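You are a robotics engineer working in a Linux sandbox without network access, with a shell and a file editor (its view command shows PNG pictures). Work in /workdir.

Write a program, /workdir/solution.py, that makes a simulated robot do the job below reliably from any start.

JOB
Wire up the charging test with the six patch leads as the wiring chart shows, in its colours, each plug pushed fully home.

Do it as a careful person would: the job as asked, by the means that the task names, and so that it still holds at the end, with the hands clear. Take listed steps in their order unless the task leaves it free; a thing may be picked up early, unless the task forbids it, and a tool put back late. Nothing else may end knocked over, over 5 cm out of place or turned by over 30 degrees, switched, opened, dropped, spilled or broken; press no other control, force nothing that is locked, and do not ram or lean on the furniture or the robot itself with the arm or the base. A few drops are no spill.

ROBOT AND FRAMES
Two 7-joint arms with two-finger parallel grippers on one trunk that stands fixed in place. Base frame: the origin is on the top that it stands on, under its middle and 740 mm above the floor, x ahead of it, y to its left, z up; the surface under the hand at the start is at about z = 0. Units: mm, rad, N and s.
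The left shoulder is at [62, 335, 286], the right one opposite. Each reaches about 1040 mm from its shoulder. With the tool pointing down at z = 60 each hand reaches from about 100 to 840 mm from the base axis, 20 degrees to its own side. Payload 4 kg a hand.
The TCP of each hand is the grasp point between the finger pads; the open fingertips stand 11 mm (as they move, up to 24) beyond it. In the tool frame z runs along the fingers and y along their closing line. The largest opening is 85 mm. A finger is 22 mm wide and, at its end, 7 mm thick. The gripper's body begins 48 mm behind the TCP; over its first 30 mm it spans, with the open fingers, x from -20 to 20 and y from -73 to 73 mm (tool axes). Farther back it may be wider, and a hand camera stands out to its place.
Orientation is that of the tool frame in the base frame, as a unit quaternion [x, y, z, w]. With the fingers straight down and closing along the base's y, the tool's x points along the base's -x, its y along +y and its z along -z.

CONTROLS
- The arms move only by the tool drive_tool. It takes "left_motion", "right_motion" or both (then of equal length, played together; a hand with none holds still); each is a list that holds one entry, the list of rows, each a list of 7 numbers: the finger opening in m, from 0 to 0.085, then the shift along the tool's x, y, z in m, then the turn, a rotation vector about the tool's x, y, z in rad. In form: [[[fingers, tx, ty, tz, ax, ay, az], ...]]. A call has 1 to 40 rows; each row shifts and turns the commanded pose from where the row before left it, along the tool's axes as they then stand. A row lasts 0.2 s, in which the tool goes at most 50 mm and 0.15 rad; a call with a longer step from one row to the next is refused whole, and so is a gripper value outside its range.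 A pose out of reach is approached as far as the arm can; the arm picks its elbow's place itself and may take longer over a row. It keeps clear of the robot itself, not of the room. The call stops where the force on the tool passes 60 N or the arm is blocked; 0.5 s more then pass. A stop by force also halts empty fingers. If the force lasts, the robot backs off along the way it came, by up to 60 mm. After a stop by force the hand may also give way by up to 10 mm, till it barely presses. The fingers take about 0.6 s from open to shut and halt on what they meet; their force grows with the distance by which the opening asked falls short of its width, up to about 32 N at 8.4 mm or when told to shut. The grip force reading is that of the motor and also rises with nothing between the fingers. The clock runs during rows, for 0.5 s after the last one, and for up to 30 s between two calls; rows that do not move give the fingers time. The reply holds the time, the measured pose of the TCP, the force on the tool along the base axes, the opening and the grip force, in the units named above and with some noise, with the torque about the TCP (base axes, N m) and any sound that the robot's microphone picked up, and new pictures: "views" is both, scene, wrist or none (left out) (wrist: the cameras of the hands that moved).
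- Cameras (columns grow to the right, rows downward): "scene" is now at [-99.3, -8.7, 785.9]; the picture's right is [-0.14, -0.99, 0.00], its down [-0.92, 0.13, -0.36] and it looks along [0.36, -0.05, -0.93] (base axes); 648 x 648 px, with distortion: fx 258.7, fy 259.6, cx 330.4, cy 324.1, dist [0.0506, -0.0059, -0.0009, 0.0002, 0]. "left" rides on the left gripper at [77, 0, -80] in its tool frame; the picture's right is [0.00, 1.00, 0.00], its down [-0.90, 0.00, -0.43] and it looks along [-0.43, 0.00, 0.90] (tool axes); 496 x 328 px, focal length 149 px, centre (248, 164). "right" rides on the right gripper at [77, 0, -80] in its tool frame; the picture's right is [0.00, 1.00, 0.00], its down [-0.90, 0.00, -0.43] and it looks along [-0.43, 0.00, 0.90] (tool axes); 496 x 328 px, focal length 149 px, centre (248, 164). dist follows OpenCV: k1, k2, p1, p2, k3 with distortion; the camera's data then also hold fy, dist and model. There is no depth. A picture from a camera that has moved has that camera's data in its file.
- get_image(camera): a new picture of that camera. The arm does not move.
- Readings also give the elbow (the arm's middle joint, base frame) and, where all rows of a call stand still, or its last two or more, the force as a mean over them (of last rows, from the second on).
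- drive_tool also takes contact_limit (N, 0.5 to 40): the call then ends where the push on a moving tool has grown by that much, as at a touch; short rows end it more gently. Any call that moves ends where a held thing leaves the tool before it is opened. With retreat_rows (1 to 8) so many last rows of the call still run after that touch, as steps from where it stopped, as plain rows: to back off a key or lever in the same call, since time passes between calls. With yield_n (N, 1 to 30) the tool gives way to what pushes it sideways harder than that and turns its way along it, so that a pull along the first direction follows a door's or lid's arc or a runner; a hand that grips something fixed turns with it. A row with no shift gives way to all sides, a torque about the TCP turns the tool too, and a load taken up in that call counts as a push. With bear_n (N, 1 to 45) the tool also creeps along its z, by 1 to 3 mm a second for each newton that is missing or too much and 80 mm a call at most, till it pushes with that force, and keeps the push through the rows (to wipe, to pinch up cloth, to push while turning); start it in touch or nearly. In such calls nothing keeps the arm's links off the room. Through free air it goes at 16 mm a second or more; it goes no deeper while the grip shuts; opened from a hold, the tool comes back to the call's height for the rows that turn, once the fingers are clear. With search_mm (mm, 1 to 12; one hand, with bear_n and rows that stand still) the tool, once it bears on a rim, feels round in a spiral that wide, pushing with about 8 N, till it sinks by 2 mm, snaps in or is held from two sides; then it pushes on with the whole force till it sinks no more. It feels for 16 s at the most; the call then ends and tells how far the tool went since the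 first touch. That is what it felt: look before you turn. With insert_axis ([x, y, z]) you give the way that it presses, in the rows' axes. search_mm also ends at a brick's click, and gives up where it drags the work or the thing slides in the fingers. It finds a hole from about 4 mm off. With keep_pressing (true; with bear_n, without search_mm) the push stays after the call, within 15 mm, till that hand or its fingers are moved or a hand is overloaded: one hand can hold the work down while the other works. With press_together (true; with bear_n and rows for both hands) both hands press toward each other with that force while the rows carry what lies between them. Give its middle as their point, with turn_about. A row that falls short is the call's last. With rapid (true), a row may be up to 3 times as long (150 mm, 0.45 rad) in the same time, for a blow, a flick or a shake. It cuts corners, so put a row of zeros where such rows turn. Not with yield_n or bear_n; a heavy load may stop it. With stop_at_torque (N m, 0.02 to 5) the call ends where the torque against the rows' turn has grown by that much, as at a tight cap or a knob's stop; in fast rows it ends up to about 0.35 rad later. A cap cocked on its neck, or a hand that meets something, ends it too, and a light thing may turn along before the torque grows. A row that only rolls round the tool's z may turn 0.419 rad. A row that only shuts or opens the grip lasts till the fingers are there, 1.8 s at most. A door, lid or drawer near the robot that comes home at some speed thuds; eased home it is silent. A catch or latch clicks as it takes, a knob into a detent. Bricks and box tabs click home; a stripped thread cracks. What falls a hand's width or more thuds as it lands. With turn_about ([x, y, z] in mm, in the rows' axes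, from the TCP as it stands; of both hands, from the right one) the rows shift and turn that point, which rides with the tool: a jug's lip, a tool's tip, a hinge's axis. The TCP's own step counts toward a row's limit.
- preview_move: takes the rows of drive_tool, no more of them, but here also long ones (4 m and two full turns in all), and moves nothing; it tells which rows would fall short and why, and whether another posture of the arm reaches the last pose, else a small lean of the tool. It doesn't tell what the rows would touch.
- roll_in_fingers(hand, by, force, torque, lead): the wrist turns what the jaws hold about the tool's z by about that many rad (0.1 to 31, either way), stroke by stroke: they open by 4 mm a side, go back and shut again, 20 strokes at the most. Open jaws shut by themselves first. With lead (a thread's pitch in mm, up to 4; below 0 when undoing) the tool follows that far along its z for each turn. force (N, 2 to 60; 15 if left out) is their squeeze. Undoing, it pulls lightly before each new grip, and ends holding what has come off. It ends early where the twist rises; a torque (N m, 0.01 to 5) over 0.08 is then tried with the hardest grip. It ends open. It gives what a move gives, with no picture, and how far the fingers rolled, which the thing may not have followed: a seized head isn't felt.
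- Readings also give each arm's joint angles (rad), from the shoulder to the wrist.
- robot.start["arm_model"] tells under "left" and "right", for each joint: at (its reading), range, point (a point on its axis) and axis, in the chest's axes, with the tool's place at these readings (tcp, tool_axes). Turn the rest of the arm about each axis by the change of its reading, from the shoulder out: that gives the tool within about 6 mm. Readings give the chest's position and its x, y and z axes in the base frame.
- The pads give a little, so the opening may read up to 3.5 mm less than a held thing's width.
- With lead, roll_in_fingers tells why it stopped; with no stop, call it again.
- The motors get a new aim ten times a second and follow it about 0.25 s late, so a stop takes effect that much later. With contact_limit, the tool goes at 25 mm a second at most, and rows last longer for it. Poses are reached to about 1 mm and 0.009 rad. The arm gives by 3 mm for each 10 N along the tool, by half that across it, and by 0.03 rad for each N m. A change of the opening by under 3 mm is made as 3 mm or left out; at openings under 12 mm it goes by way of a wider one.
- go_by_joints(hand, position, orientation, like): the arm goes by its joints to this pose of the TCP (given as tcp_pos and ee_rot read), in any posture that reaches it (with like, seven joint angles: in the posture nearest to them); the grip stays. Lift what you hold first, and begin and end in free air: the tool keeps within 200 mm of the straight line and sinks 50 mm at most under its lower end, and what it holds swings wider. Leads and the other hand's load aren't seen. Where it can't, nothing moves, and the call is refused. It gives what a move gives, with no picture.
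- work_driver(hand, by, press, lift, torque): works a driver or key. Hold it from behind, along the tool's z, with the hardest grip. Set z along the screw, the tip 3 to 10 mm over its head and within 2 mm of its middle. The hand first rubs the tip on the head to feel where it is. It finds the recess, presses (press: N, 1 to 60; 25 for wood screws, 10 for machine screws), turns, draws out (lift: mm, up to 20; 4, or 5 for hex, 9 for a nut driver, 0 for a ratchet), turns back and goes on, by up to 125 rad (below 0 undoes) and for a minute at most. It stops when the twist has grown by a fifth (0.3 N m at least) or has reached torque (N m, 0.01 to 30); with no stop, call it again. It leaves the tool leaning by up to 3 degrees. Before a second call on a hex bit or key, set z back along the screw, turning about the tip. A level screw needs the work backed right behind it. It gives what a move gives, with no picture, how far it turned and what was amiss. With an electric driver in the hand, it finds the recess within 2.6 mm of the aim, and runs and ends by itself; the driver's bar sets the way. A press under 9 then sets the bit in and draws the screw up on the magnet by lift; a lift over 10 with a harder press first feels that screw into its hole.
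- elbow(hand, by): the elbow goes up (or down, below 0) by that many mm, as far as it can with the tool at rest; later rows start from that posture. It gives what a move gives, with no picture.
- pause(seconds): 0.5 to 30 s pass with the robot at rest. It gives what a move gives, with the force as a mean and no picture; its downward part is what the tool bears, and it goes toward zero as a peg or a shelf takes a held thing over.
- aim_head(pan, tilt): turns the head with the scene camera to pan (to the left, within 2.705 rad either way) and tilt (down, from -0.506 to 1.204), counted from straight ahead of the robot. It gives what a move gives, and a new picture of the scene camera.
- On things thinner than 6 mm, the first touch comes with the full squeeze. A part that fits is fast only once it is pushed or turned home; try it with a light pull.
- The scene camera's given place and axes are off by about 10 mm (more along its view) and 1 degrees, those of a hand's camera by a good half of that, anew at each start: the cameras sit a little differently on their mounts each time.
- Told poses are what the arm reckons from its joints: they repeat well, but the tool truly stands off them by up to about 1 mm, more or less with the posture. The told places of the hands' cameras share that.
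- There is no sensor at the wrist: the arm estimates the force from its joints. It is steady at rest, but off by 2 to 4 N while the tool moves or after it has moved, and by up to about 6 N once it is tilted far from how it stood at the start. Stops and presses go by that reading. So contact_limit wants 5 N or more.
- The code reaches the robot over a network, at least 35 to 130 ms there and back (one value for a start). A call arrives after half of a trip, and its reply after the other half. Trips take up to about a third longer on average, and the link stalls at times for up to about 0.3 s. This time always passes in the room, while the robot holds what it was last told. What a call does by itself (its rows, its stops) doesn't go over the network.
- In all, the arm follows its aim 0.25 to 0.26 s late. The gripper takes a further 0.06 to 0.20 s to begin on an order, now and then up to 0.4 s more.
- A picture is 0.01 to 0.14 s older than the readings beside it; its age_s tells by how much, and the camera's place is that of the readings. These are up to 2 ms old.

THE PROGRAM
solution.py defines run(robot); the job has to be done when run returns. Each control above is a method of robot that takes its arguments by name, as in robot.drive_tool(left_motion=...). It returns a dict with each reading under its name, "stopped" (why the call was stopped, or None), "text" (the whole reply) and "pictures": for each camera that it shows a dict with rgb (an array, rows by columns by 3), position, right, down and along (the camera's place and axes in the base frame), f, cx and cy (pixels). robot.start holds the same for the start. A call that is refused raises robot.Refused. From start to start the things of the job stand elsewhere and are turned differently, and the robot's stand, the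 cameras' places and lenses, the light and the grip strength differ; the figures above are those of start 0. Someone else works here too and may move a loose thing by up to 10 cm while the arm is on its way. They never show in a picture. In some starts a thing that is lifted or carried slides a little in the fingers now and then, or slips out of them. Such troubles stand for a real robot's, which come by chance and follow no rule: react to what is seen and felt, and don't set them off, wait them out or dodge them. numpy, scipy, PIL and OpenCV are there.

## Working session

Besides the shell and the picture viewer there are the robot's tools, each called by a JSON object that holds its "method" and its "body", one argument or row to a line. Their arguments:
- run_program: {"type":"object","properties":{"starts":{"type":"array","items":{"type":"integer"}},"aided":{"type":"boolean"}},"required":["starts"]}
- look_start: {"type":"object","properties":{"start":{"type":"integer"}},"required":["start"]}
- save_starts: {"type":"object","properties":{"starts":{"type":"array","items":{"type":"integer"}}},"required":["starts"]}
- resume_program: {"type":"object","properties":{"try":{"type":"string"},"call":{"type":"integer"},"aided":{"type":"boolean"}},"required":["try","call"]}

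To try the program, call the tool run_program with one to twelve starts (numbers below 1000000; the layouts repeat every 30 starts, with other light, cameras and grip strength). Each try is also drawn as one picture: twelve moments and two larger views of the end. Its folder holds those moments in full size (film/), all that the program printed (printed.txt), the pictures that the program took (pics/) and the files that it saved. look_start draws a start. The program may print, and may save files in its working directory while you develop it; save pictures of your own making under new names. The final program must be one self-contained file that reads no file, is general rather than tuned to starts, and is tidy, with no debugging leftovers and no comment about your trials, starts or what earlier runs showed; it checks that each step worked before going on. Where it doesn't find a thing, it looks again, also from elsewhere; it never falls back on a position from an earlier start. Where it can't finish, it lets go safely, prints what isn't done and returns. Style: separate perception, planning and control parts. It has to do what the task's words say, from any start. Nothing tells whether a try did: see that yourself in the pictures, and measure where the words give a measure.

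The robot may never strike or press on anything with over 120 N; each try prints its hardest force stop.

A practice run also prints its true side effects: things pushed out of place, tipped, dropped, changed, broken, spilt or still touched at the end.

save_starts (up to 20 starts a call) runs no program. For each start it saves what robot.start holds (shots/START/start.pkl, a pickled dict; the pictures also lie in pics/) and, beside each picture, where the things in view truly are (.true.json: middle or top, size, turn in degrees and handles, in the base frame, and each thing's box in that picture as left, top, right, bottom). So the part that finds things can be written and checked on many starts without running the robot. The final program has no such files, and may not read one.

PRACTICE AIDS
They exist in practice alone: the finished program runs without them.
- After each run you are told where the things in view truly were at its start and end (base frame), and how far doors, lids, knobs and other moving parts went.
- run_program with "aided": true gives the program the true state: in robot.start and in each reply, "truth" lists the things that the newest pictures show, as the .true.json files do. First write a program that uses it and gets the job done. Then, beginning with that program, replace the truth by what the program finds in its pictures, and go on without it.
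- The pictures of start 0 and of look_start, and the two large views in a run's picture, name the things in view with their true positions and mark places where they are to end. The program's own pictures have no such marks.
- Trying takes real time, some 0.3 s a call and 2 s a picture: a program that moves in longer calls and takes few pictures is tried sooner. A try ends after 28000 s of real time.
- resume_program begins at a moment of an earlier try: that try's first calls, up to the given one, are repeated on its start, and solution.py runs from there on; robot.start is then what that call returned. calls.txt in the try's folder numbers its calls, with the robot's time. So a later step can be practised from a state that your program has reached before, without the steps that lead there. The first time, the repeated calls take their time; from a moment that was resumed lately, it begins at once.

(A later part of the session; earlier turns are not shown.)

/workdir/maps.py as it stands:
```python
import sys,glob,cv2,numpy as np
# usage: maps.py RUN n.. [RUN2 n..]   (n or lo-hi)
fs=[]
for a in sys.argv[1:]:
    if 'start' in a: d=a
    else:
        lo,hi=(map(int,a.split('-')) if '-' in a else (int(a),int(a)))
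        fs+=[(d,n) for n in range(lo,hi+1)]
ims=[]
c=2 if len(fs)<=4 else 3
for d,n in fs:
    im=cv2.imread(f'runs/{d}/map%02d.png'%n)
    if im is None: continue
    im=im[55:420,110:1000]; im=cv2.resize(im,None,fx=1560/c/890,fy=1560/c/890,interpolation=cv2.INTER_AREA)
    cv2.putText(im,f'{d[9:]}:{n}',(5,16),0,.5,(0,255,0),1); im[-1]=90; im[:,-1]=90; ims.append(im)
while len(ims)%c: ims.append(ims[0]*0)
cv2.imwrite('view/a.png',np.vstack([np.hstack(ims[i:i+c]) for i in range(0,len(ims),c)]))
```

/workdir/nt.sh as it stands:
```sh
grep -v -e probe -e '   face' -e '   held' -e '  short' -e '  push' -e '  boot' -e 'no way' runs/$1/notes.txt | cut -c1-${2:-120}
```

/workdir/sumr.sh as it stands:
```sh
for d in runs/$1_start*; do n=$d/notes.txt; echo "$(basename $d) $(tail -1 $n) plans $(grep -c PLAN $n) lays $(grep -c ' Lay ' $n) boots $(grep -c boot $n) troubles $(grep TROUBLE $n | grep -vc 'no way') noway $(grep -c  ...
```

{"method": "run_program", "body": {
  "starts": [12,17,4,1,5,7,8,9,10,11]
}}

```text
start 12: the program ran to its end; ended at 2011 s after 864 calls; force stops 0; side effects: none; picture: runs/023_start12/film.png
truly, at the start (base frame, mm): red patch lead middle [175.0, 253.0, 3.0]; red banana plug middle [182.0, 163.0, 6.0], turned 36.0 degrees; red banana plug middle [224.0, 177.0, 6.0], turned -176.0 degrees; red patch lead middle [344.0, 246.0, 3.0]; red banana plug middle [291.0, 172.0, 6.0], turned -4.0 degrees; red banana plug middle [331.0, 156.0, 6.0], turned 144.0 degrees; red patch lead middle [273.0, -107.0, 3.0]; red banana plug middle [301.0, -20.0, 6.0], turned 9.0 degrees; red banana plug middle [338.0, -43.0, 6.0], turned 118.0 degrees; black patch lead middle [204.0, -226.0, 4.0]; black banana plug middle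 [136.0, -73.0, 6.0], turned 22.0 degrees; black banana plug middle [179.0, -62.0, 6.0], turned 17.0 degrees; yellow patch lead middle [334.0, -417.0, 3.0]; yellow banana plug middle [289.0, -337.0, 6.0], turned 150.0 degrees; yellow banana plug middle [331.0, -326.0, 6.0], turned 93.0 degrees; blue patch lead middle [191.0, -361.0, 3.0]
truly, at the end (base frame, mm): red patch lead middle [325.0, -97.0, 28.0]; red banana plug middle [406.0, -141.0, 50.0], turned -91.0 degrees; red banana plug middle [406.0, -52.0, 50.0], turned 101.0 degrees; red patch lead middle [336.0, 121.0, 29.0]; red banana plug middle [406.0, 171.0, 50.0], turned -97.0 degrees; red banana plug middle [406.0, 81.0, 50.0], turned 90.0 degrees; red patch lead middle [324.0, 9.0, 26.0]; red banana plug middle [406.0, 41.0, 50.0], turned 83.0 degrees; red banana plug middle [406.0, -23.0, 50.0], turned 89.0 degrees; black patch lead middle [312.0, 5.0, 44.0]; black banana plug middle [405.0, -177.0, 50.0], turned -82.0 degrees; black banana plug middle [406.0, 215.0, 50.0], turned -89.0 degrees; yellow patch lead middle [336.0, -317.0, 31.0]; yellow banana plug middle [406.0, -367.0, 50.0], turned -90.0 degrees; yellow banana plug middle [406.0, -249.0, 50.0], turned -78.0 degrees; blue patch lead middle [341.0, -279.0, 29.0]
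Trying again: the left hand did not get to [ 192. -182.   56.]: stopped in row 6 (left hand): the force on the tool changed by as much as was asked; the commanded pose now lies on the row's line, as far along as the tool got.
Trying again: the left hand has no way to [227. 166.  56.].
Trying again: the left hand did not get to [ 147. -120.   54.]: stopped in row 6 (left hand): the force on the tool changed by as much as was asked; the commanded pose now lies on the row's line, as far along as the tool got.
Trying again: the left hand did not get to [ 122. -201.   56.]: stopped in row 6 (left hand): the force on the tool changed by as much as was asked; the commanded pose now lies on the row's line, as far along as the tool got.
Trying again: the left hand did not get to [170. -44.  56.]: stopped in row 9 (left hand): the force on the tool changed by as much as was asked; the commanded pose now lies on the row's line, as far along as the tool got.
Trying again: the black lead does not lie as was thought.
Trying again: the black lead does not lie as was thought.
Trying again: the black lead does not lie as was thought.
Trying again: the black lead does not lie as was thought.
Trying again: the left hand did not get to [ 109. -191.   56.]: stopped in row 8 (left hand): the force on the tool changed by as much as was asked; the commanded pose now lies on the row's line, as far along as the tool got.

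start 17: the program ran to its end; ended at 3382 s after 1488 calls; force stops 0; side effects: none; picture: runs/023_start17/film.png
truly, at the start (base frame, mm): red patch lead middle [237.0, 413.0, 3.0]; red banana plug middle [204.0, 328.0, 6.0], turned 10.0 degrees; red banana plug middle [247.0, 323.0, 6.0], turned 158.0 degrees; red patch lead middle [324.0, 349.0, 3.0]; red banana plug middle [293.0, 264.0, 6.0], turned 11.0 degrees; red banana plug middle [336.0, 259.0, 6.0], turned 160.0 degrees; red patch lead middle [352.0, -38.0, 4.0]; red banana plug middle [308.0, 41.0, 6.0], turned -164.0 degrees; red banana plug middle [343.0, 51.0, 6.0], turned -163.0 degrees; black patch lead middle [284.0, 61.0, 2.0]; black banana plug middle [191.0, 200.0, 6.0], turned 36.0 degrees; black banana plug middle [231.0, 221.0, 6.0], turned 36.0 degrees; yellow patch lead middle [380.0, -234.0, 3.0]; yellow banana plug middle [352.0, -147.0, 6.0], turned 161.0 degrees; yellow banana plug middle [396.0, -144.0, 6.0], turned 42.0 degrees; blue patch lead middle [197.0, -371.0, 3.0]
truly, at the end (base frame, mm): red patch lead middle [325.0, 4.0, 28.0]; red banana plug middle [406.0, -41.0, 50.0], turned -91.0 degrees; red banana plug middle [406.0, 48.0, 50.0], turned 90.0 degrees; red patch lead middle [324.0, 226.0, 30.0]; red banana plug middle [406.0, 181.0, 50.0], turned -90.0 degrees; red banana plug middle [406.0, 271.0, 50.0], turned 90.0 degrees; red patch lead middle [331.0, 116.0, 29.0]; red banana plug middle [406.0, 77.0, 50.0], turned -89.0 degrees; red banana plug middle [406.0, 141.0, 50.0], turned 89.0 degrees; black patch lead middle [245.0, -66.0, 26.0]; black banana plug middle [386.0, -107.0, 8.0], turned -167.0 degrees; black banana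 plug middle [405.0, -77.0, 50.0], turned 90.0 degrees; yellow patch lead middle [329.0, -207.0, 26.0]; yellow banana plug middle [406.0, -149.0, 50.0], turned -88.0 degrees; yellow banana plug middle [406.0, -267.0, 50.0], turned 89.0 degrees; blue patch lead middle [332.0, -169.0, 38.0]
as much as was asked; the commanded pose now lies on the row's line, as far along as the tool got.
Trying again: the black lead does not lie as was thought.
Trying again: the black lead does not lie as was thought.
Trying again: the left hand did not get to [ 125. -130.   54.]: stopped in row 5 (left hand): the force on the tool changed by as much as was asked; the commanded pose now lies on the row's line, as far along as the tool got.
Trying again: something lies in the way of the fingers at the black lead.
Trying again: the left hand did not get to [121. -65.  54.]: stopped in row 5 (left hand): the force on the tool changed by as much as was asked; the commanded pose now lies on the row's line, as far along as the tool got.
Trying again: the left hand did not get to [ 131. -122.   56.]: stopped in row 5 (left hand): the force on the tool changed by as much as was asked; the commanded pose now lies on the row's line, as far along as the tool got.
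Trying again: the left hand did not get to [170. -83.  56.]: stopped in row 4 (left hand): the force on the tool changed by as much as was asked; the commanded pose now lies on the row's line, as far along as the tool got.
Trying again: the left hand did not get to [173. -81.  56.]: stopped in row 4 (left hand): the force on the tool changed by as much as was asked; the commanded pose now lies on the row's line, as far along as the tool got.
Trying again: the left hand did not get to [185. -42.  56.]: stopped in row 4 (left hand): the force on the tool changed by as much as was asked; the commanded pose now lies on the row's line, as far along as the tool got.
Trying again: the black lead does not lie as was thought.
Trying again: the right hand does not hold the black lead (opening 2.5 mm).
Trying again: the black lead does not lie as was thought.
Trying again: the black lead does not lie as was thought.
Trying again: the left hand did not get to [143. -19.  54.]: stopped in row 4 (left hand): the force on the tool changed by as much as was asked; the commanded pose now lies on the row's line, as far along as the tool got.
Trying again: the black lead does not lie as was thought.
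Trying again: the black lead does not lie as was thought.
Trying again: the left hand did not get to [ 102. -134.   54.]: stopped in row 5 (left hand): the force on the tool changed by as much as was asked; the commanded pose now lies on the row's line, as far along as the tool got.
Not done: the black plug for charger - is not home.

start 4: the program ran to its end; ended at 1581 s after 656 calls; force stops 0; side effects: none; picture: runs/023_start4/film.png
truly, at the start (base frame, mm): red patch lead middle [95.0, 223.0, 3.0]; red banana plug middle [120.0, 135.0, 6.0], turned 48.0 degrees; red banana plug middle [158.0, 158.0, 6.0], turned -164.0 degrees; red patch lead middle [299.0, 251.0, 3.0]; red banana plug middle [263.0, 168.0, 6.0], turned 8.0 degrees; red banana plug middle [306.0, 160.0, 6.0], turned 156.0 degrees; red patch lead middle [354.0, -47.0, 3.0]; red banana plug middle [312.0, 35.0, 6.0], turned 54.0 degrees; red banana plug middle [355.0, 45.0, 6.0], turned 163.0 degrees; black patch lead middle [251.0, -188.0, 2.0]; black banana plug middle [160.0, -47.0, 6.0], turned 36.0 degrees; black banana plug middle [200.0, -28.0, 6.0], turned 38.0 degrees; yellow patch lead middle [343.0, -319.0, 4.0]; yellow banana plug middle [294.0, -243.0, 6.0], turned -138.0 degrees; yellow banana plug middle [336.0, -228.0, 6.0], turned -164.0 degrees; blue patch lead middle [174.0, -377.0, 3.0]
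truly, at the end (base frame, mm): red patch lead middle [324.0, -97.0, 30.0]; red banana plug middle [406.0, -141.0, 50.0], turned -90.0 degrees; red banana plug middle [406.0, -52.0, 50.0], turned 91.0 degrees; red patch lead middle [336.0, 122.0, 29.0]; red banana plug middle [406.0, 171.0, 50.0], turned -91.0 degrees; red banana plug middle [406.0, 81.0, 50.0], turned 90.0 degrees; red patch lead middle [332.0, 20.0, 31.0]; red banana plug middle [406.0, -23.0, 50.0], turned 88.0 degrees; red banana plug middle [406.0, 41.0, 50.0], turned 90.0 degrees; black patch lead middle [283.0, 20.0, 20.0]; black banana plug middle [406.0, 215.0, 50.0], turned -95.0 degrees; black banana plug middle [406.0, -177.0, 50.0], turned -79.0 degrees; yellow patch lead middle [340.0, -312.0, 29.0]; yellow banana plug middle [406.0, -367.0, 50.0], turned -90.0 degrees; yellow banana plug middle [406.0, -249.0, 50.0], turned 89.0 degrees; blue patch lead middle [337.0, -279.0, 34.0]

start 1: the program ran to its end; ended at 1600 s after 620 calls; force stops 0; side effects: none; picture: runs/023_start1/film.png
truly, at the start (base frame, mm): red patch lead middle [203.0, 293.0, 3.0]; red banana plug middle [201.0, 202.0, 6.0], turned 30.0 degrees; red banana plug middle [244.0, 211.0, 6.0], turned 178.0 degrees; red patch lead middle [394.0, 255.0, 3.0]; red banana plug middle [336.0, 190.0, 6.0], turned -24.0 degrees; red banana plug middle [372.0, 165.0, 6.0], turned 140.0 degrees; red patch lead middle [336.0, -92.0, 3.0]; red banana plug middle [315.0, -3.0, 6.0], turned 155.0 degrees; red banana plug middle [359.0, -4.0, 6.0], turned 151.0 degrees; black patch lead middle [267.0, -68.0, 2.0]; black banana plug middle [276.0, 76.0, 6.0], turned 26.0 degrees; black banana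 plug middle [318.0, 91.0, 6.0], turned 24.0 degrees; yellow patch lead middle [305.0, -440.0, 3.0]; yellow banana plug middle [324.0, -351.0, 6.0], turned 131.0 degrees; yellow banana plug middle [363.0, -370.0, 6.0], turned 9.0 degrees; blue patch lead middle [210.0, -370.0, 3.0]
truly, at the end (base frame, mm): red patch lead middle [326.0, -96.0, 26.0]; red banana plug middle [406.0, -141.0, 50.0], turned -91.0 degrees; red banana plug middle [406.0, -52.0, 50.0], turned 115.0 degrees; red patch lead middle [324.0, -1.0, 30.0]; red banana plug middle [406.0, -23.0, 50.0], turned -92.0 degrees; red banana plug middle [406.0, 41.0, 50.0], turned 90.0 degrees; red patch lead middle [325.0, 121.0, 26.0]; red banana plug middle [406.0, 171.0, 50.0], turned -89.0 degrees; red banana plug middle [406.0, 81.0, 50.0], turned 73.0 degrees; black patch lead middle [286.0, 29.0, 20.0]; black banana plug middle [406.0, 215.0, 50.0], turned 90.0 degrees; black banana plug middle [406.0, -177.0, 50.0], turned -67.0 degrees; yellow patch lead middle [326.0, -309.0, 31.0]; yellow banana plug middle [406.0, -249.0, 50.0], turned -89.0 degrees; yellow banana plug middle [406.0, -367.0, 50.0], turned 89.0 degrees; blue patch lead middle [339.0, -278.0, 30.0]

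start 5: the program ran to its end; ended at 1254 s after 501 calls; force stops 0; side effects: none; picture: runs/023_start5/film.png
truly, at the start (base frame, mm): red patch lead middle [133.0, 228.0, 3.0]; red banana plug middle [89.0, 149.0, 6.0], turned 3.0 degrees; red banana plug middle [132.0, 138.0, 6.0], turned 151.0 degrees; red patch lead middle [309.0, 257.0, 3.0]; red banana plug middle [273.0, 173.0, 6.0], turned 9.0 degrees; red banana plug middle [316.0, 167.0, 6.0], turned 157.0 degrees; red patch lead middle [342.0, -124.0, 3.0]; red banana plug middle [286.0, -51.0, 6.0], turned 64.0 degrees; red banana plug middle [326.0, -33.0, 6.0], turned 173.0 degrees; black patch lead middle [233.0, -155.0, 2.0]; black banana plug middle [174.0, -4.0, 6.0], turned 29.0 degrees; black banana plug middle [214.0, 14.0, 6.0], turned 27.0 degrees; yellow patch lead middle [292.0, -338.0, 3.0]; yellow banana plug middle [316.0, -250.0, 6.0], turned 108.0 degrees; yellow banana plug middle [354.0, -271.0, 6.0], turned 45.0 degrees; blue patch lead middle [215.0, -410.0, 3.0]
truly, at the end (base frame, mm): red patch lead middle [325.0, -96.0, 28.0]; red banana plug middle [406.0, -141.0, 50.0], turned -92.0 degrees; red banana plug middle [406.0, -52.0, 50.0], turned -101.0 degrees; red patch lead middle [337.0, 121.0, 29.0]; red banana plug middle [406.0, 171.0, 50.0], turned 92.0 degrees; red banana plug middle [406.0, 81.0, 50.0], turned 90.0 degrees; red patch lead middle [331.0, 17.0, 30.0]; red banana plug middle [406.0, -23.0, 50.0], turned 48.0 degrees; red banana plug middle [406.0, 41.0, 50.0], turned 92.0 degrees; black patch lead middle [313.0, 24.0, 27.0]; black banana plug middle [406.0, 215.0, 50.0], turned -90.0 degrees; black banana plug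 middle [406.0, -177.0, 50.0], turned -86.0 degrees; yellow patch lead middle [339.0, -314.0, 30.0]; yellow banana plug middle [406.0, -367.0, 50.0], turned -90.0 degrees; yellow banana plug middle [406.0, -249.0, 50.0], turned -65.0 degrees; blue patch lead middle [340.0, -279.0, 30.0]

start 7: the program ran to its end; ended at 1533 s after 844 calls; force stops 0; side effects: none; picture: runs/023_start7/film.png
truly, at the start (base frame, mm): red patch lead middle [278.0, 176.0, 3.0]; red banana plug middle [209.0, 118.0, 6.0], turned -19.0 degrees; red banana plug middle [244.0, 92.0, 6.0], turned 130.0 degrees; red patch lead middle [373.0, 148.0, 3.0]; red banana plug middle [319.0, 75.0, 6.0], turned -5.0 degrees; red banana plug middle [359.0, 59.0, 6.0], turned 143.0 degrees; red patch lead middle [304.0, -223.0, 3.0]; red banana plug middle [299.0, -132.0, 6.0], turned 30.0 degrees; red banana plug middle [342.0, -140.0, 6.0], turned 139.0 degrees; black patch lead middle [157.0, -259.0, 2.0]; black banana plug middle [90.0, -105.0, 6.0], turned 23.0 degrees; black banana plug middle [132.0, -93.0, 6.0], turned 21.0 degrees; yellow patch lead middle [295.0, -408.0, 3.0]; yellow banana plug middle [319.0, -320.0, 6.0], turned 127.0 degrees; yellow banana plug middle [357.0, -342.0, 6.0], turned 5.0 degrees; blue patch lead middle [211.0, -482.0, 3.0]
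truly, at the end (base frame, mm): red patch lead middle [324.0, 75.0, 30.0]; red banana plug middle [406.0, 31.0, 50.0], turned 106.0 degrees; red banana plug middle [406.0, 121.0, 50.0], turned 91.0 degrees; red patch lead middle [327.0, -144.0, 25.0]; red banana plug middle [406.0, -191.0, 50.0], turned -90.0 degrees; red banana plug middle [406.0, -102.0, 50.0], turned 90.0 degrees; red patch lead middle [334.0, -28.0, 28.0]; red banana plug middle [406.0, -73.0, 50.0], turned -10.0 degrees; red banana plug middle [406.0, -9.0, 50.0], turned 90.0 degrees; black patch lead middle [305.0, -31.0, 22.0]; black banana plug middle [406.0, 165.0, 50.0], turned -90.0 degrees; black banana plug middle [406.0, -227.0, 50.0], turned -94.0 degrees; yellow patch lead middle [337.0, -365.0, 31.0]; yellow banana plug middle [406.0, -417.0, 50.0], turned -90.0 degrees; yellow banana plug middle [406.0, -299.0, 50.0], turned 77.0 degrees; blue patch lead middle [340.0, -329.0, 31.0]
Trying again: the left hand did not get to [ 317. -111.  340.]: None.
Trying again: the left hand did not get to [389. 297. 160.]: None.

start 8: the program ran to its end; ended at 1368 s after 555 calls; force stops 0; side effects: none; picture: runs/023_start8/film.png
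truly, at the start (base frame, mm): red patch lead middle [247.0, 303.0, 3.0]; red banana plug middle [194.0, 229.0, 6.0], turned -4.0 degrees; red banana plug middle [235.0, 213.0, 6.0], turned 144.0 degrees; red patch lead middle [379.0, 244.0, 3.0]; red banana plug middle [328.0, 168.0, 6.0], turned -2.0 degrees; red banana plug middle [370.0, 153.0, 6.0], turned 146.0 degrees; red patch lead middle [208.0, -194.0, 3.0]; red banana plug middle [181.0, -107.0, 6.0], turned 44.0 degrees; red banana plug middle [225.0, -104.0, 6.0], turned 153.0 degrees; black patch lead middle [17.0, -192.0, 2.0]; black banana plug middle [95.0, -43.0, 6.0], turned -28.0 degrees; black banana plug middle [131.0, -68.0, 6.0], turned -29.0 degrees; yellow patch lead middle [390.0, -409.0, 3.0]; yellow banana plug middle [354.0, -325.0, 6.0], turned 166.0 degrees; yellow banana plug middle [397.0, -318.0, 6.0], turned 44.0 degrees; blue patch lead middle [172.0, -433.0, 3.0]
truly, at the end (base frame, mm): red patch lead middle [326.0, -96.0, 26.0]; red banana plug middle [406.0, -141.0, 50.0], turned -92.0 degrees; red banana plug middle [406.0, -52.0, 50.0], turned -95.0 degrees; red patch lead middle [323.0, 9.0, 30.0]; red banana plug middle [406.0, -23.0, 50.0], turned -91.0 degrees; red banana plug middle [406.0, 41.0, 50.0], turned 90.0 degrees; red patch lead middle [324.0, 125.0, 29.0]; red banana plug middle [406.0, 171.0, 50.0], turned -91.0 degrees; red banana plug middle [406.0, 81.0, 50.0], turned 88.0 degrees; black patch lead middle [282.0, 20.0, 20.0]; black banana plug middle [406.0, 215.0, 50.0], turned -123.0 degrees; black banana plug middle [406.0, -177.0, 50.0], turned -87.0 degrees; yellow patch lead middle [340.0, -313.0, 29.0]; yellow banana plug middle [406.0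, -367.0, 50.0], turned -90.0 degrees; yellow banana plug middle [406.0, -249.0, 50.0], turned -87.0 degrees; blue patch lead middle [339.0, -279.0, 31.0]

start 9: the program ran to its end; ended at 2050 s after 918 calls; force stops 0; side effects: none; picture: runs/023_start9/film.png
truly, at the start (base frame, mm): red patch lead middle [161.0, 389.0, 3.0]; red banana plug middle [151.0, 299.0, 6.0], turned 26.0 degrees; red banana plug middle [195.0, 305.0, 6.0], turned 174.0 degrees; red patch lead middle [333.0, 331.0, 3.0]; red banana plug middle [275.0, 261.0, 6.0], turned -7.0 degrees; red banana plug middle [315.0, 242.0, 6.0], turned 141.0 degrees; red patch lead middle [319.0, 1.0, 3.0]; red banana plug middle [336.0, 90.0, 6.0], turned 28.0 degrees; red banana plug middle [376.0, 72.0, 6.0], turned 128.0 degrees; black patch lead middle [257.0, -79.0, 2.0]; black banana plug middle [170.0, 65.0, 6.0], turned 30.0 degrees; black banana plug middle [210.0, 82.0, 6.0], turned 29.0 degrees; yellow patch lead middle [336.0, -299.0, 3.0]; yellow banana plug middle [312.0, -211.0, 6.0], turned 145.0 degrees; yellow banana plug middle [356.0, -210.0, 6.0], turned 63.0 degrees; blue patch lead middle [130.0, -205.0, 3.0]
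truly, at the end (base frame, mm): red patch lead middle [326.0, 2.0, 26.0]; red banana plug middle [406.0, -41.0, 50.0], turned -91.0 degrees; red banana plug middle [406.0, 48.0, 50.0], turned 91.0 degrees; red patch lead middle [326.0, 225.0, 26.0]; red banana plug middle [406.0, 181.0, 50.0], turned -91.0 degrees; red banana plug middle [406.0, 271.0, 50.0], turned 91.0 degrees; red patch lead middle [331.0, 119.0, 31.0]; red banana plug middle [406.0, 77.0, 50.0], turned -36.0 degrees; red banana plug middle [406.0, 141.0, 50.0], turned 89.0 degrees; black patch lead middle [323.0, 105.0, 24.0]; black banana plug middle [406.0, 315.0, 50.0], turned -91.0 degrees; black banana plug middle [406.0, -77.0, 50.0], turned 90.0 degrees; yellow patch lead middle [339.0, -214.0, 30.0]; yellow banana plug middle [406.0, -267.0, 50.0], turned -90.0 degrees; yellow banana plug middle [406.0, -149.0, 50.0], turned -21.0 degrees; blue patch lead middle [334.0, -175.0, 31.0]
Trying again: the left hand has no way to [ 330. -113.  340.].
Trying again: the left hand has no way to [ 331. -238.  340.].
Trying again: the left hand has no way to [ 330. -113.  340.].
Trying again: the left hand has no way to [ 330. -238.  340.].
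Trying again: the left hand has no way to [ 330. -113.  340.].
Trying again: the left hand has no way to [247. -36.  71.].
Trying again: the left hand has no way to [ 331. -113.  340.].
Trying again: the left hand has no way to [238. -35.  71.].
Trying again: the left hand has no way to [242. -44.  69.].
Trying again: the left hand has no way to [315. -75. 340.].
Trying again: the left hand has no way to [ 331. -238.  340.].
Trying again: something lies in the way of the fingers at the blue lead.

start 10: the program ran to its end; ended at 1482 s after 589 calls; force stops 0; side effects: none; picture: runs/023_start10/film.png
truly, at the start (base frame, mm): red patch lead middle [171.0, 268.0, 3.0]; red banana plug middle [152.0, 180.0, 6.0], turned 20.0 degrees; red banana plug middle [196.0, 181.0, 6.0], turned 168.0 degrees; red patch lead middle [330.0, 260.0, 3.0]; red banana plug middle [291.0, 178.0, 6.0], turned 6.0 degrees; red banana plug middle [334.0, 169.0, 6.0], turned 154.0 degrees; red patch lead middle [395.0, -136.0, 3.0]; red banana plug middle [347.0, -70.0, 6.0], turned -176.0 degrees; red banana plug middle [382.0, -43.0, 6.0], turned 69.0 degrees; black patch lead middle [239.0, -107.0, 2.0]; black banana plug middle [156.0, 39.0, 6.0], turned 29.0 degrees; black banana plug middle [197.0, 56.0, 6.0], turned 28.0 degrees; yellow patch lead middle [360.0, -329.0, 3.0]; yellow banana plug middle [313.0, -250.0, 6.0], turned 158.0 degrees; yellow banana plug middle [355.0, -238.0, 6.0], turned 82.0 degrees; blue patch lead middle [262.0, -418.0, 3.0]
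truly, at the end (base frame, mm): red patch lead middle [324.0, -97.0, 29.0]; red banana plug middle [406.0, -141.0, 50.0], turned -90.0 degrees; red banana plug middle [406.0, -52.0, 50.0], turned 91.0 degrees; red patch lead middle [337.0, 120.0, 29.0]; red banana plug middle [406.0, 171.0, 50.0], turned -92.0 degrees; red banana plug middle [406.0, 81.0, 50.0], turned 90.0 degrees; red patch lead middle [326.0, 27.0, 31.0]; red banana plug middle [406.0, 41.0, 50.0], turned 90.0 degrees; red banana plug middle [406.0, -23.0, 50.0], turned 88.0 degrees; black patch lead middle [309.0, 36.0, 14.0]; black banana plug middle [406.0, -177.0, 50.0], turned 87.0 degrees; black banana plug middle [406.0, 215.0, 50.0], turned -90.0 degrees; yellow patch lead middle [330.0, -308.0, 26.0]; yellow banana plug middle [406.0, -249.0, 50.0], turned -89.0 degrees; yellow banana plug middle [406.0, -367.0, 50.0], turned 88.0 degrees; blue patch lead middle [338.0, -258.0, 34.0]

start 11: the program ran to its end; ended at 1301 s after 509 calls; force stops 0; side effects: none; picture: runs/023_start11/film.png
truly, at the start (base frame, mm): red patch lead middle [256.0, 245.0, 3.0]; red banana plug middle [214.0, 165.0, 6.0], turned 4.0 degrees; red banana plug middle [257.0, 155.0, 6.0], turned 152.0 degrees; red patch lead middle [351.0, 158.0, 3.0]; red banana plug middle [315.0, 75.0, 6.0], turned 9.0 degrees; red banana plug middle [359.0, 68.0, 6.0], turned 157.0 degrees; red patch lead middle [290.0, -95.0, 3.0]; red banana plug middle [300.0, -4.0, 6.0], turned 21.0 degrees; red banana plug middle [341.0, -19.0, 6.0], turned 130.0 degrees; black patch lead middle [153.0, -192.0, 2.0]; black banana plug middle [135.0, -25.0, 6.0], turned 5.0 degrees; black banana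 plug middle [179.0, -26.0, 6.0], turned 4.0 degrees; yellow patch lead middle [371.0, -430.0, 3.0]; yellow banana plug middle [335.0, -346.0, 6.0], turned 166.0 degrees; yellow banana plug middle [378.0, -340.0, 6.0], turned 44.0 degrees; blue patch lead middle [180.0, -386.0, 3.0]
truly, at the end (base frame, mm): red patch lead middle [326.0, -94.0, 27.0]; red banana plug middle [406.0, -141.0, 50.0], turned -90.0 degrees; red banana plug middle [406.0, -52.0, 50.0], turned 93.0 degrees; red patch lead middle [324.0, 124.0, 29.0]; red banana plug middle [406.0, 81.0, 50.0], turned 97.0 degrees; red banana plug middle [406.0, 171.0, 50.0], turned 91.0 degrees; red patch lead middle [322.0, 10.0, 31.0]; red banana plug middle [406.0, 41.0, 50.0], turned -81.0 degrees; red banana plug middle [406.0, -23.0, 50.0], turned 90.0 degrees; black patch lead middle [283.0, 20.0, 20.0]; black banana plug middle [406.0, 215.0, 50.0], turned 91.0 degrees; black banana plug middle [406.0, -177.0, 50.0], turned -81.0 degrees; yellow patch lead middle [340.0, -315.0, 30.0]; yellow banana plug middle [406.0, -367.0, 50.0], turned -91.0 degrees; yellow banana plug middle [406.0, -249.0, 50.0], turned -84.0 degrees; blue patch lead middle [341.0, -282.0, 29.0]
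```

```bash
cd /workdir; bash sumr.sh 023; echo; bash nt.sh 023_start12 110 | awk '/PLAN 15 /{f=1} f' | head -32; echo; bash nt.sh 023_start17 110 | awk '/PLAN 16 /{f=1} f' | head -16
```

```text
023_start1 [620 1600] END 12 plans 20 lays 8 boots 7 troubles 0 noway 0 stops 0 loose 0
023_start10 [589 1482] END 12 plans 18 lays 6 boots 7 troubles 0 noway 0 stops 1 loose 0
023_start11 [509 1301] END 12 plans 16 lays 4 boots 8 troubles 0 noway 0 stops 1 loose 0
023_start12 [864 2011] END 12 plans 29 lays 16 boots 8 troubles 9 noway 3 stops 0 loose 0
023_start17 [1488 3382] END 11 plans 62 lays 39 boots 5 troubles 40 noway 13 stops 1 loose 0
023_start4 [656 1581] END 12 plans 19 lays 6 boots 10 troubles 0 noway 0 stops 5 loose 1
023_start5 [501 1254] END 12 plans 16 lays 4 boots 7 troubles 0 noway 0 stops 1 loose 0
023_start7 [844 1533] END 12 plans 20 lays 8 boots 6 troubles 2 noway 32 stops 1 loose 0
023_start8 [555 1368] END 12 plans 17 lays 5 boots 7 troubles 0 noway 0 stops 2 loose 0
023_start9 [918 2050] END 12 plans 29 lays 7 boots 8 troubles 1 noway 19 stops 3 loose 0

[440 1090] PLAN 15 0.3s 12 Insert 2.5 black(264,275,74) left/0/22/0 -> bank - s0
[473 1177] PLAN 16 0.9s 12 Lay 17.1 black~(397,111,-133) left/0/-12/0 -> black~(397,226,-133) s0
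[484 1201] TROUBLE the left hand did not get to [ 192. -182.   56.]: stopped in row 6 (left hand): the force o
[497 1226] PLAN 17 0.8s 12 Lay 23.7 black(362,63,58) left/0/36/-35 -> black(40,185,55) s0
[532 1296] PLAN 18 0.4s 12 Lay 26.8 black~(402,94,-130) left/1/0/-35 -> black~(337,273,-130) s0
[545 1320] TROUBLE the left hand did not get to [ 147. -120.   54.]: stopped in row 6 (left hand): the force o
[574 1386] PLAN 19 0.4s 12 Lay 22.1 black~(418,151,-158) left/1/-12/0 -> black~(418,301,-158) s0
[587 1424] TROUBLE the left hand did not get to [ 122. -201.   56.]: stopped in row 6 (left hand): the force o
[610 1463] PLAN 20 0.4s 12 Lay 30.6 black~(406,72,-146) left/1/12/-35 -> black~(259,248,-146) s0
[620 1492] TROUBLE the left hand did not get to [170. -44.  56.]: stopped in row 9 (left hand): the force on t
[634 1518]    PREVIEW left hand would fall short: row 12 (row 12: joint 3, 7 at its end (1 is at the shoulder)
[635 1518]    PREVIEW left hand would fall short: row 12 (row 12: joint 3, 7 at its end (1 is at the shoulder)
[636 1518]    PREVIEW left hand would fall short: row 13 (row 13: joint 3, 7 at its end (1 is at the shoulder)
[637 1518]    PREVIEW left hand would fall short: row 13 (row 13: joint 3, 7 at its end (1 is at the shoulder)
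[638 1518]    PREVIEW left hand would fall short: row 18 (row 18: joint 3, 7 at its end (1 is at the shoulder)
[639 1518]    PREVIEW left hand would fall short: row 18 (row 18: joint 3, 7 at its end (1 is at the shoulder)
[640 1518]    PREVIEW left hand would fall short: row 14 (row 14: joint 3, 7 at its end (1 is at the shoulder)
[641 1518]    PREVIEW left hand would fall short: row 14 (row 14: joint 3, 7 at its end (1 is at the shoulder)
[649 1533] PLAN 21 0.7s 12 Lay 20.9 black(478,163,-166) left/0/-12/0 -> black(-0,95,-0) s0
[651 1538] TROUBLE the black lead does not lie as was thought
[657 1549]    PREVIEW left hand would fall short: row 14 (row 14: the arm would meet the other arm; short by 6
[658 1549]    PREVIEW left hand would fall short: row 14 (row 14: the arm would meet the other arm; short by 4
[659 1549]    PREVIEW left hand would fall short: row 26 (row 26: the arm would meet the robot's body; short b
[660 1549]    PREVIEW left hand would fall short: row 26 (row 26: the arm would meet the other arm; short by 6
[661 1549]    PREVIEW left hand would fall short: row 15, 16 (row 15: the arm would meet the other arm; short 
[662 1549]    PREVIEW left hand would fall short: row 15, 16 (row 15: the arm would meet the other arm; short 
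[663 1549]    PREVIEW left hand would fall short: row 27 (row 27: the arm would meet the other arm; short by 1
[664 1549]    PREVIEW left hand would fall short: row 27 (row 27: the arm would meet the other arm; short by 1
[676 1573] PLAN 22 0.3s 12 Lay 26.7 black~(385,81,-0) left/0/0/0 -> black~(385,231,-0) s0
[678 1581] TROUBLE the black lead does not lie as was thought
[683 1591] PLAN 23 0.6s 12 Lay 26.7 black~(398,143,149) left/0/0/0 -> black~(324,231,149) s0
[685 1596] TROUBLE the black lead does not lie as was thought

[426 1052] PLAN 16 1.3s 12 Lay 7.6 red(-10,172,-100) right/0/-24/0 -> red(-88,130,-120) s1
[456 1131] PLAN 17 0.0s 12 Insert 4.6 red(-88,129,-124) left/0/22/0 -> ammeter COM s1
[505 1258] PLAN 18 0.0s 12 Insert 0.1 red(351,49,-22) left/0/22/0 -> bank + s0
[527 1304] PLAN 19 0.7s 12 Insert 3.0 black(148,292,88) left/0/22/0 -> bank - s0
[540 1336] TROUBLE the left hand does not hold the black lead (opening 2.9 mm)
[548 1353] PLAN 20 4.0s 12 Insert 3.0 black(211,296,-96) right/0/22/0 -> charger - s0
[564 1399] TROUBLE the right hand does not hold the black lead (opening 2.9 mm)
[572 1415] PLAN 21 1.0s 12 Insert 4.0 black(135,290,88) left/0/22/0 -> bank - s0
[588 1456] TROUBLE the left hand does not hold the black lead (opening 2.9 mm)
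[596 1473] PLAN 22 0.9s 12 Lay 6.7 black(209,292,-100) right/0/0/0 -> black(392,95,-0) s0
[607 1507] TROUBLE the black lead does not lie as was thought
[610 1515] PLAN 23 1.2s 12 Lay 6.0 black(181,290,-90) right/0/-12/0 -> black(392,95,-0) s0
[623 1547] TROUBLE the right hand does not hold the black lead (opening 3.2 mm)
[631 1563] PLAN 24 4.7s 12 Insert 7.0 black(169,288,86) left/0/22/0 -> bank - s0
[642 1605] TROUBLE the black lead does not lie as was thought
[648 1625] PLAN 25 5.5s 12 Lay 13.5 black(84,293,98) left/0/36/35 -> black(392,95,-0) s0
```

```bash
cd /workdir && python3 maps.py 023_start12 15-18 023_start17 18-21 023_start17 25-28
```

```text
(no output)
```

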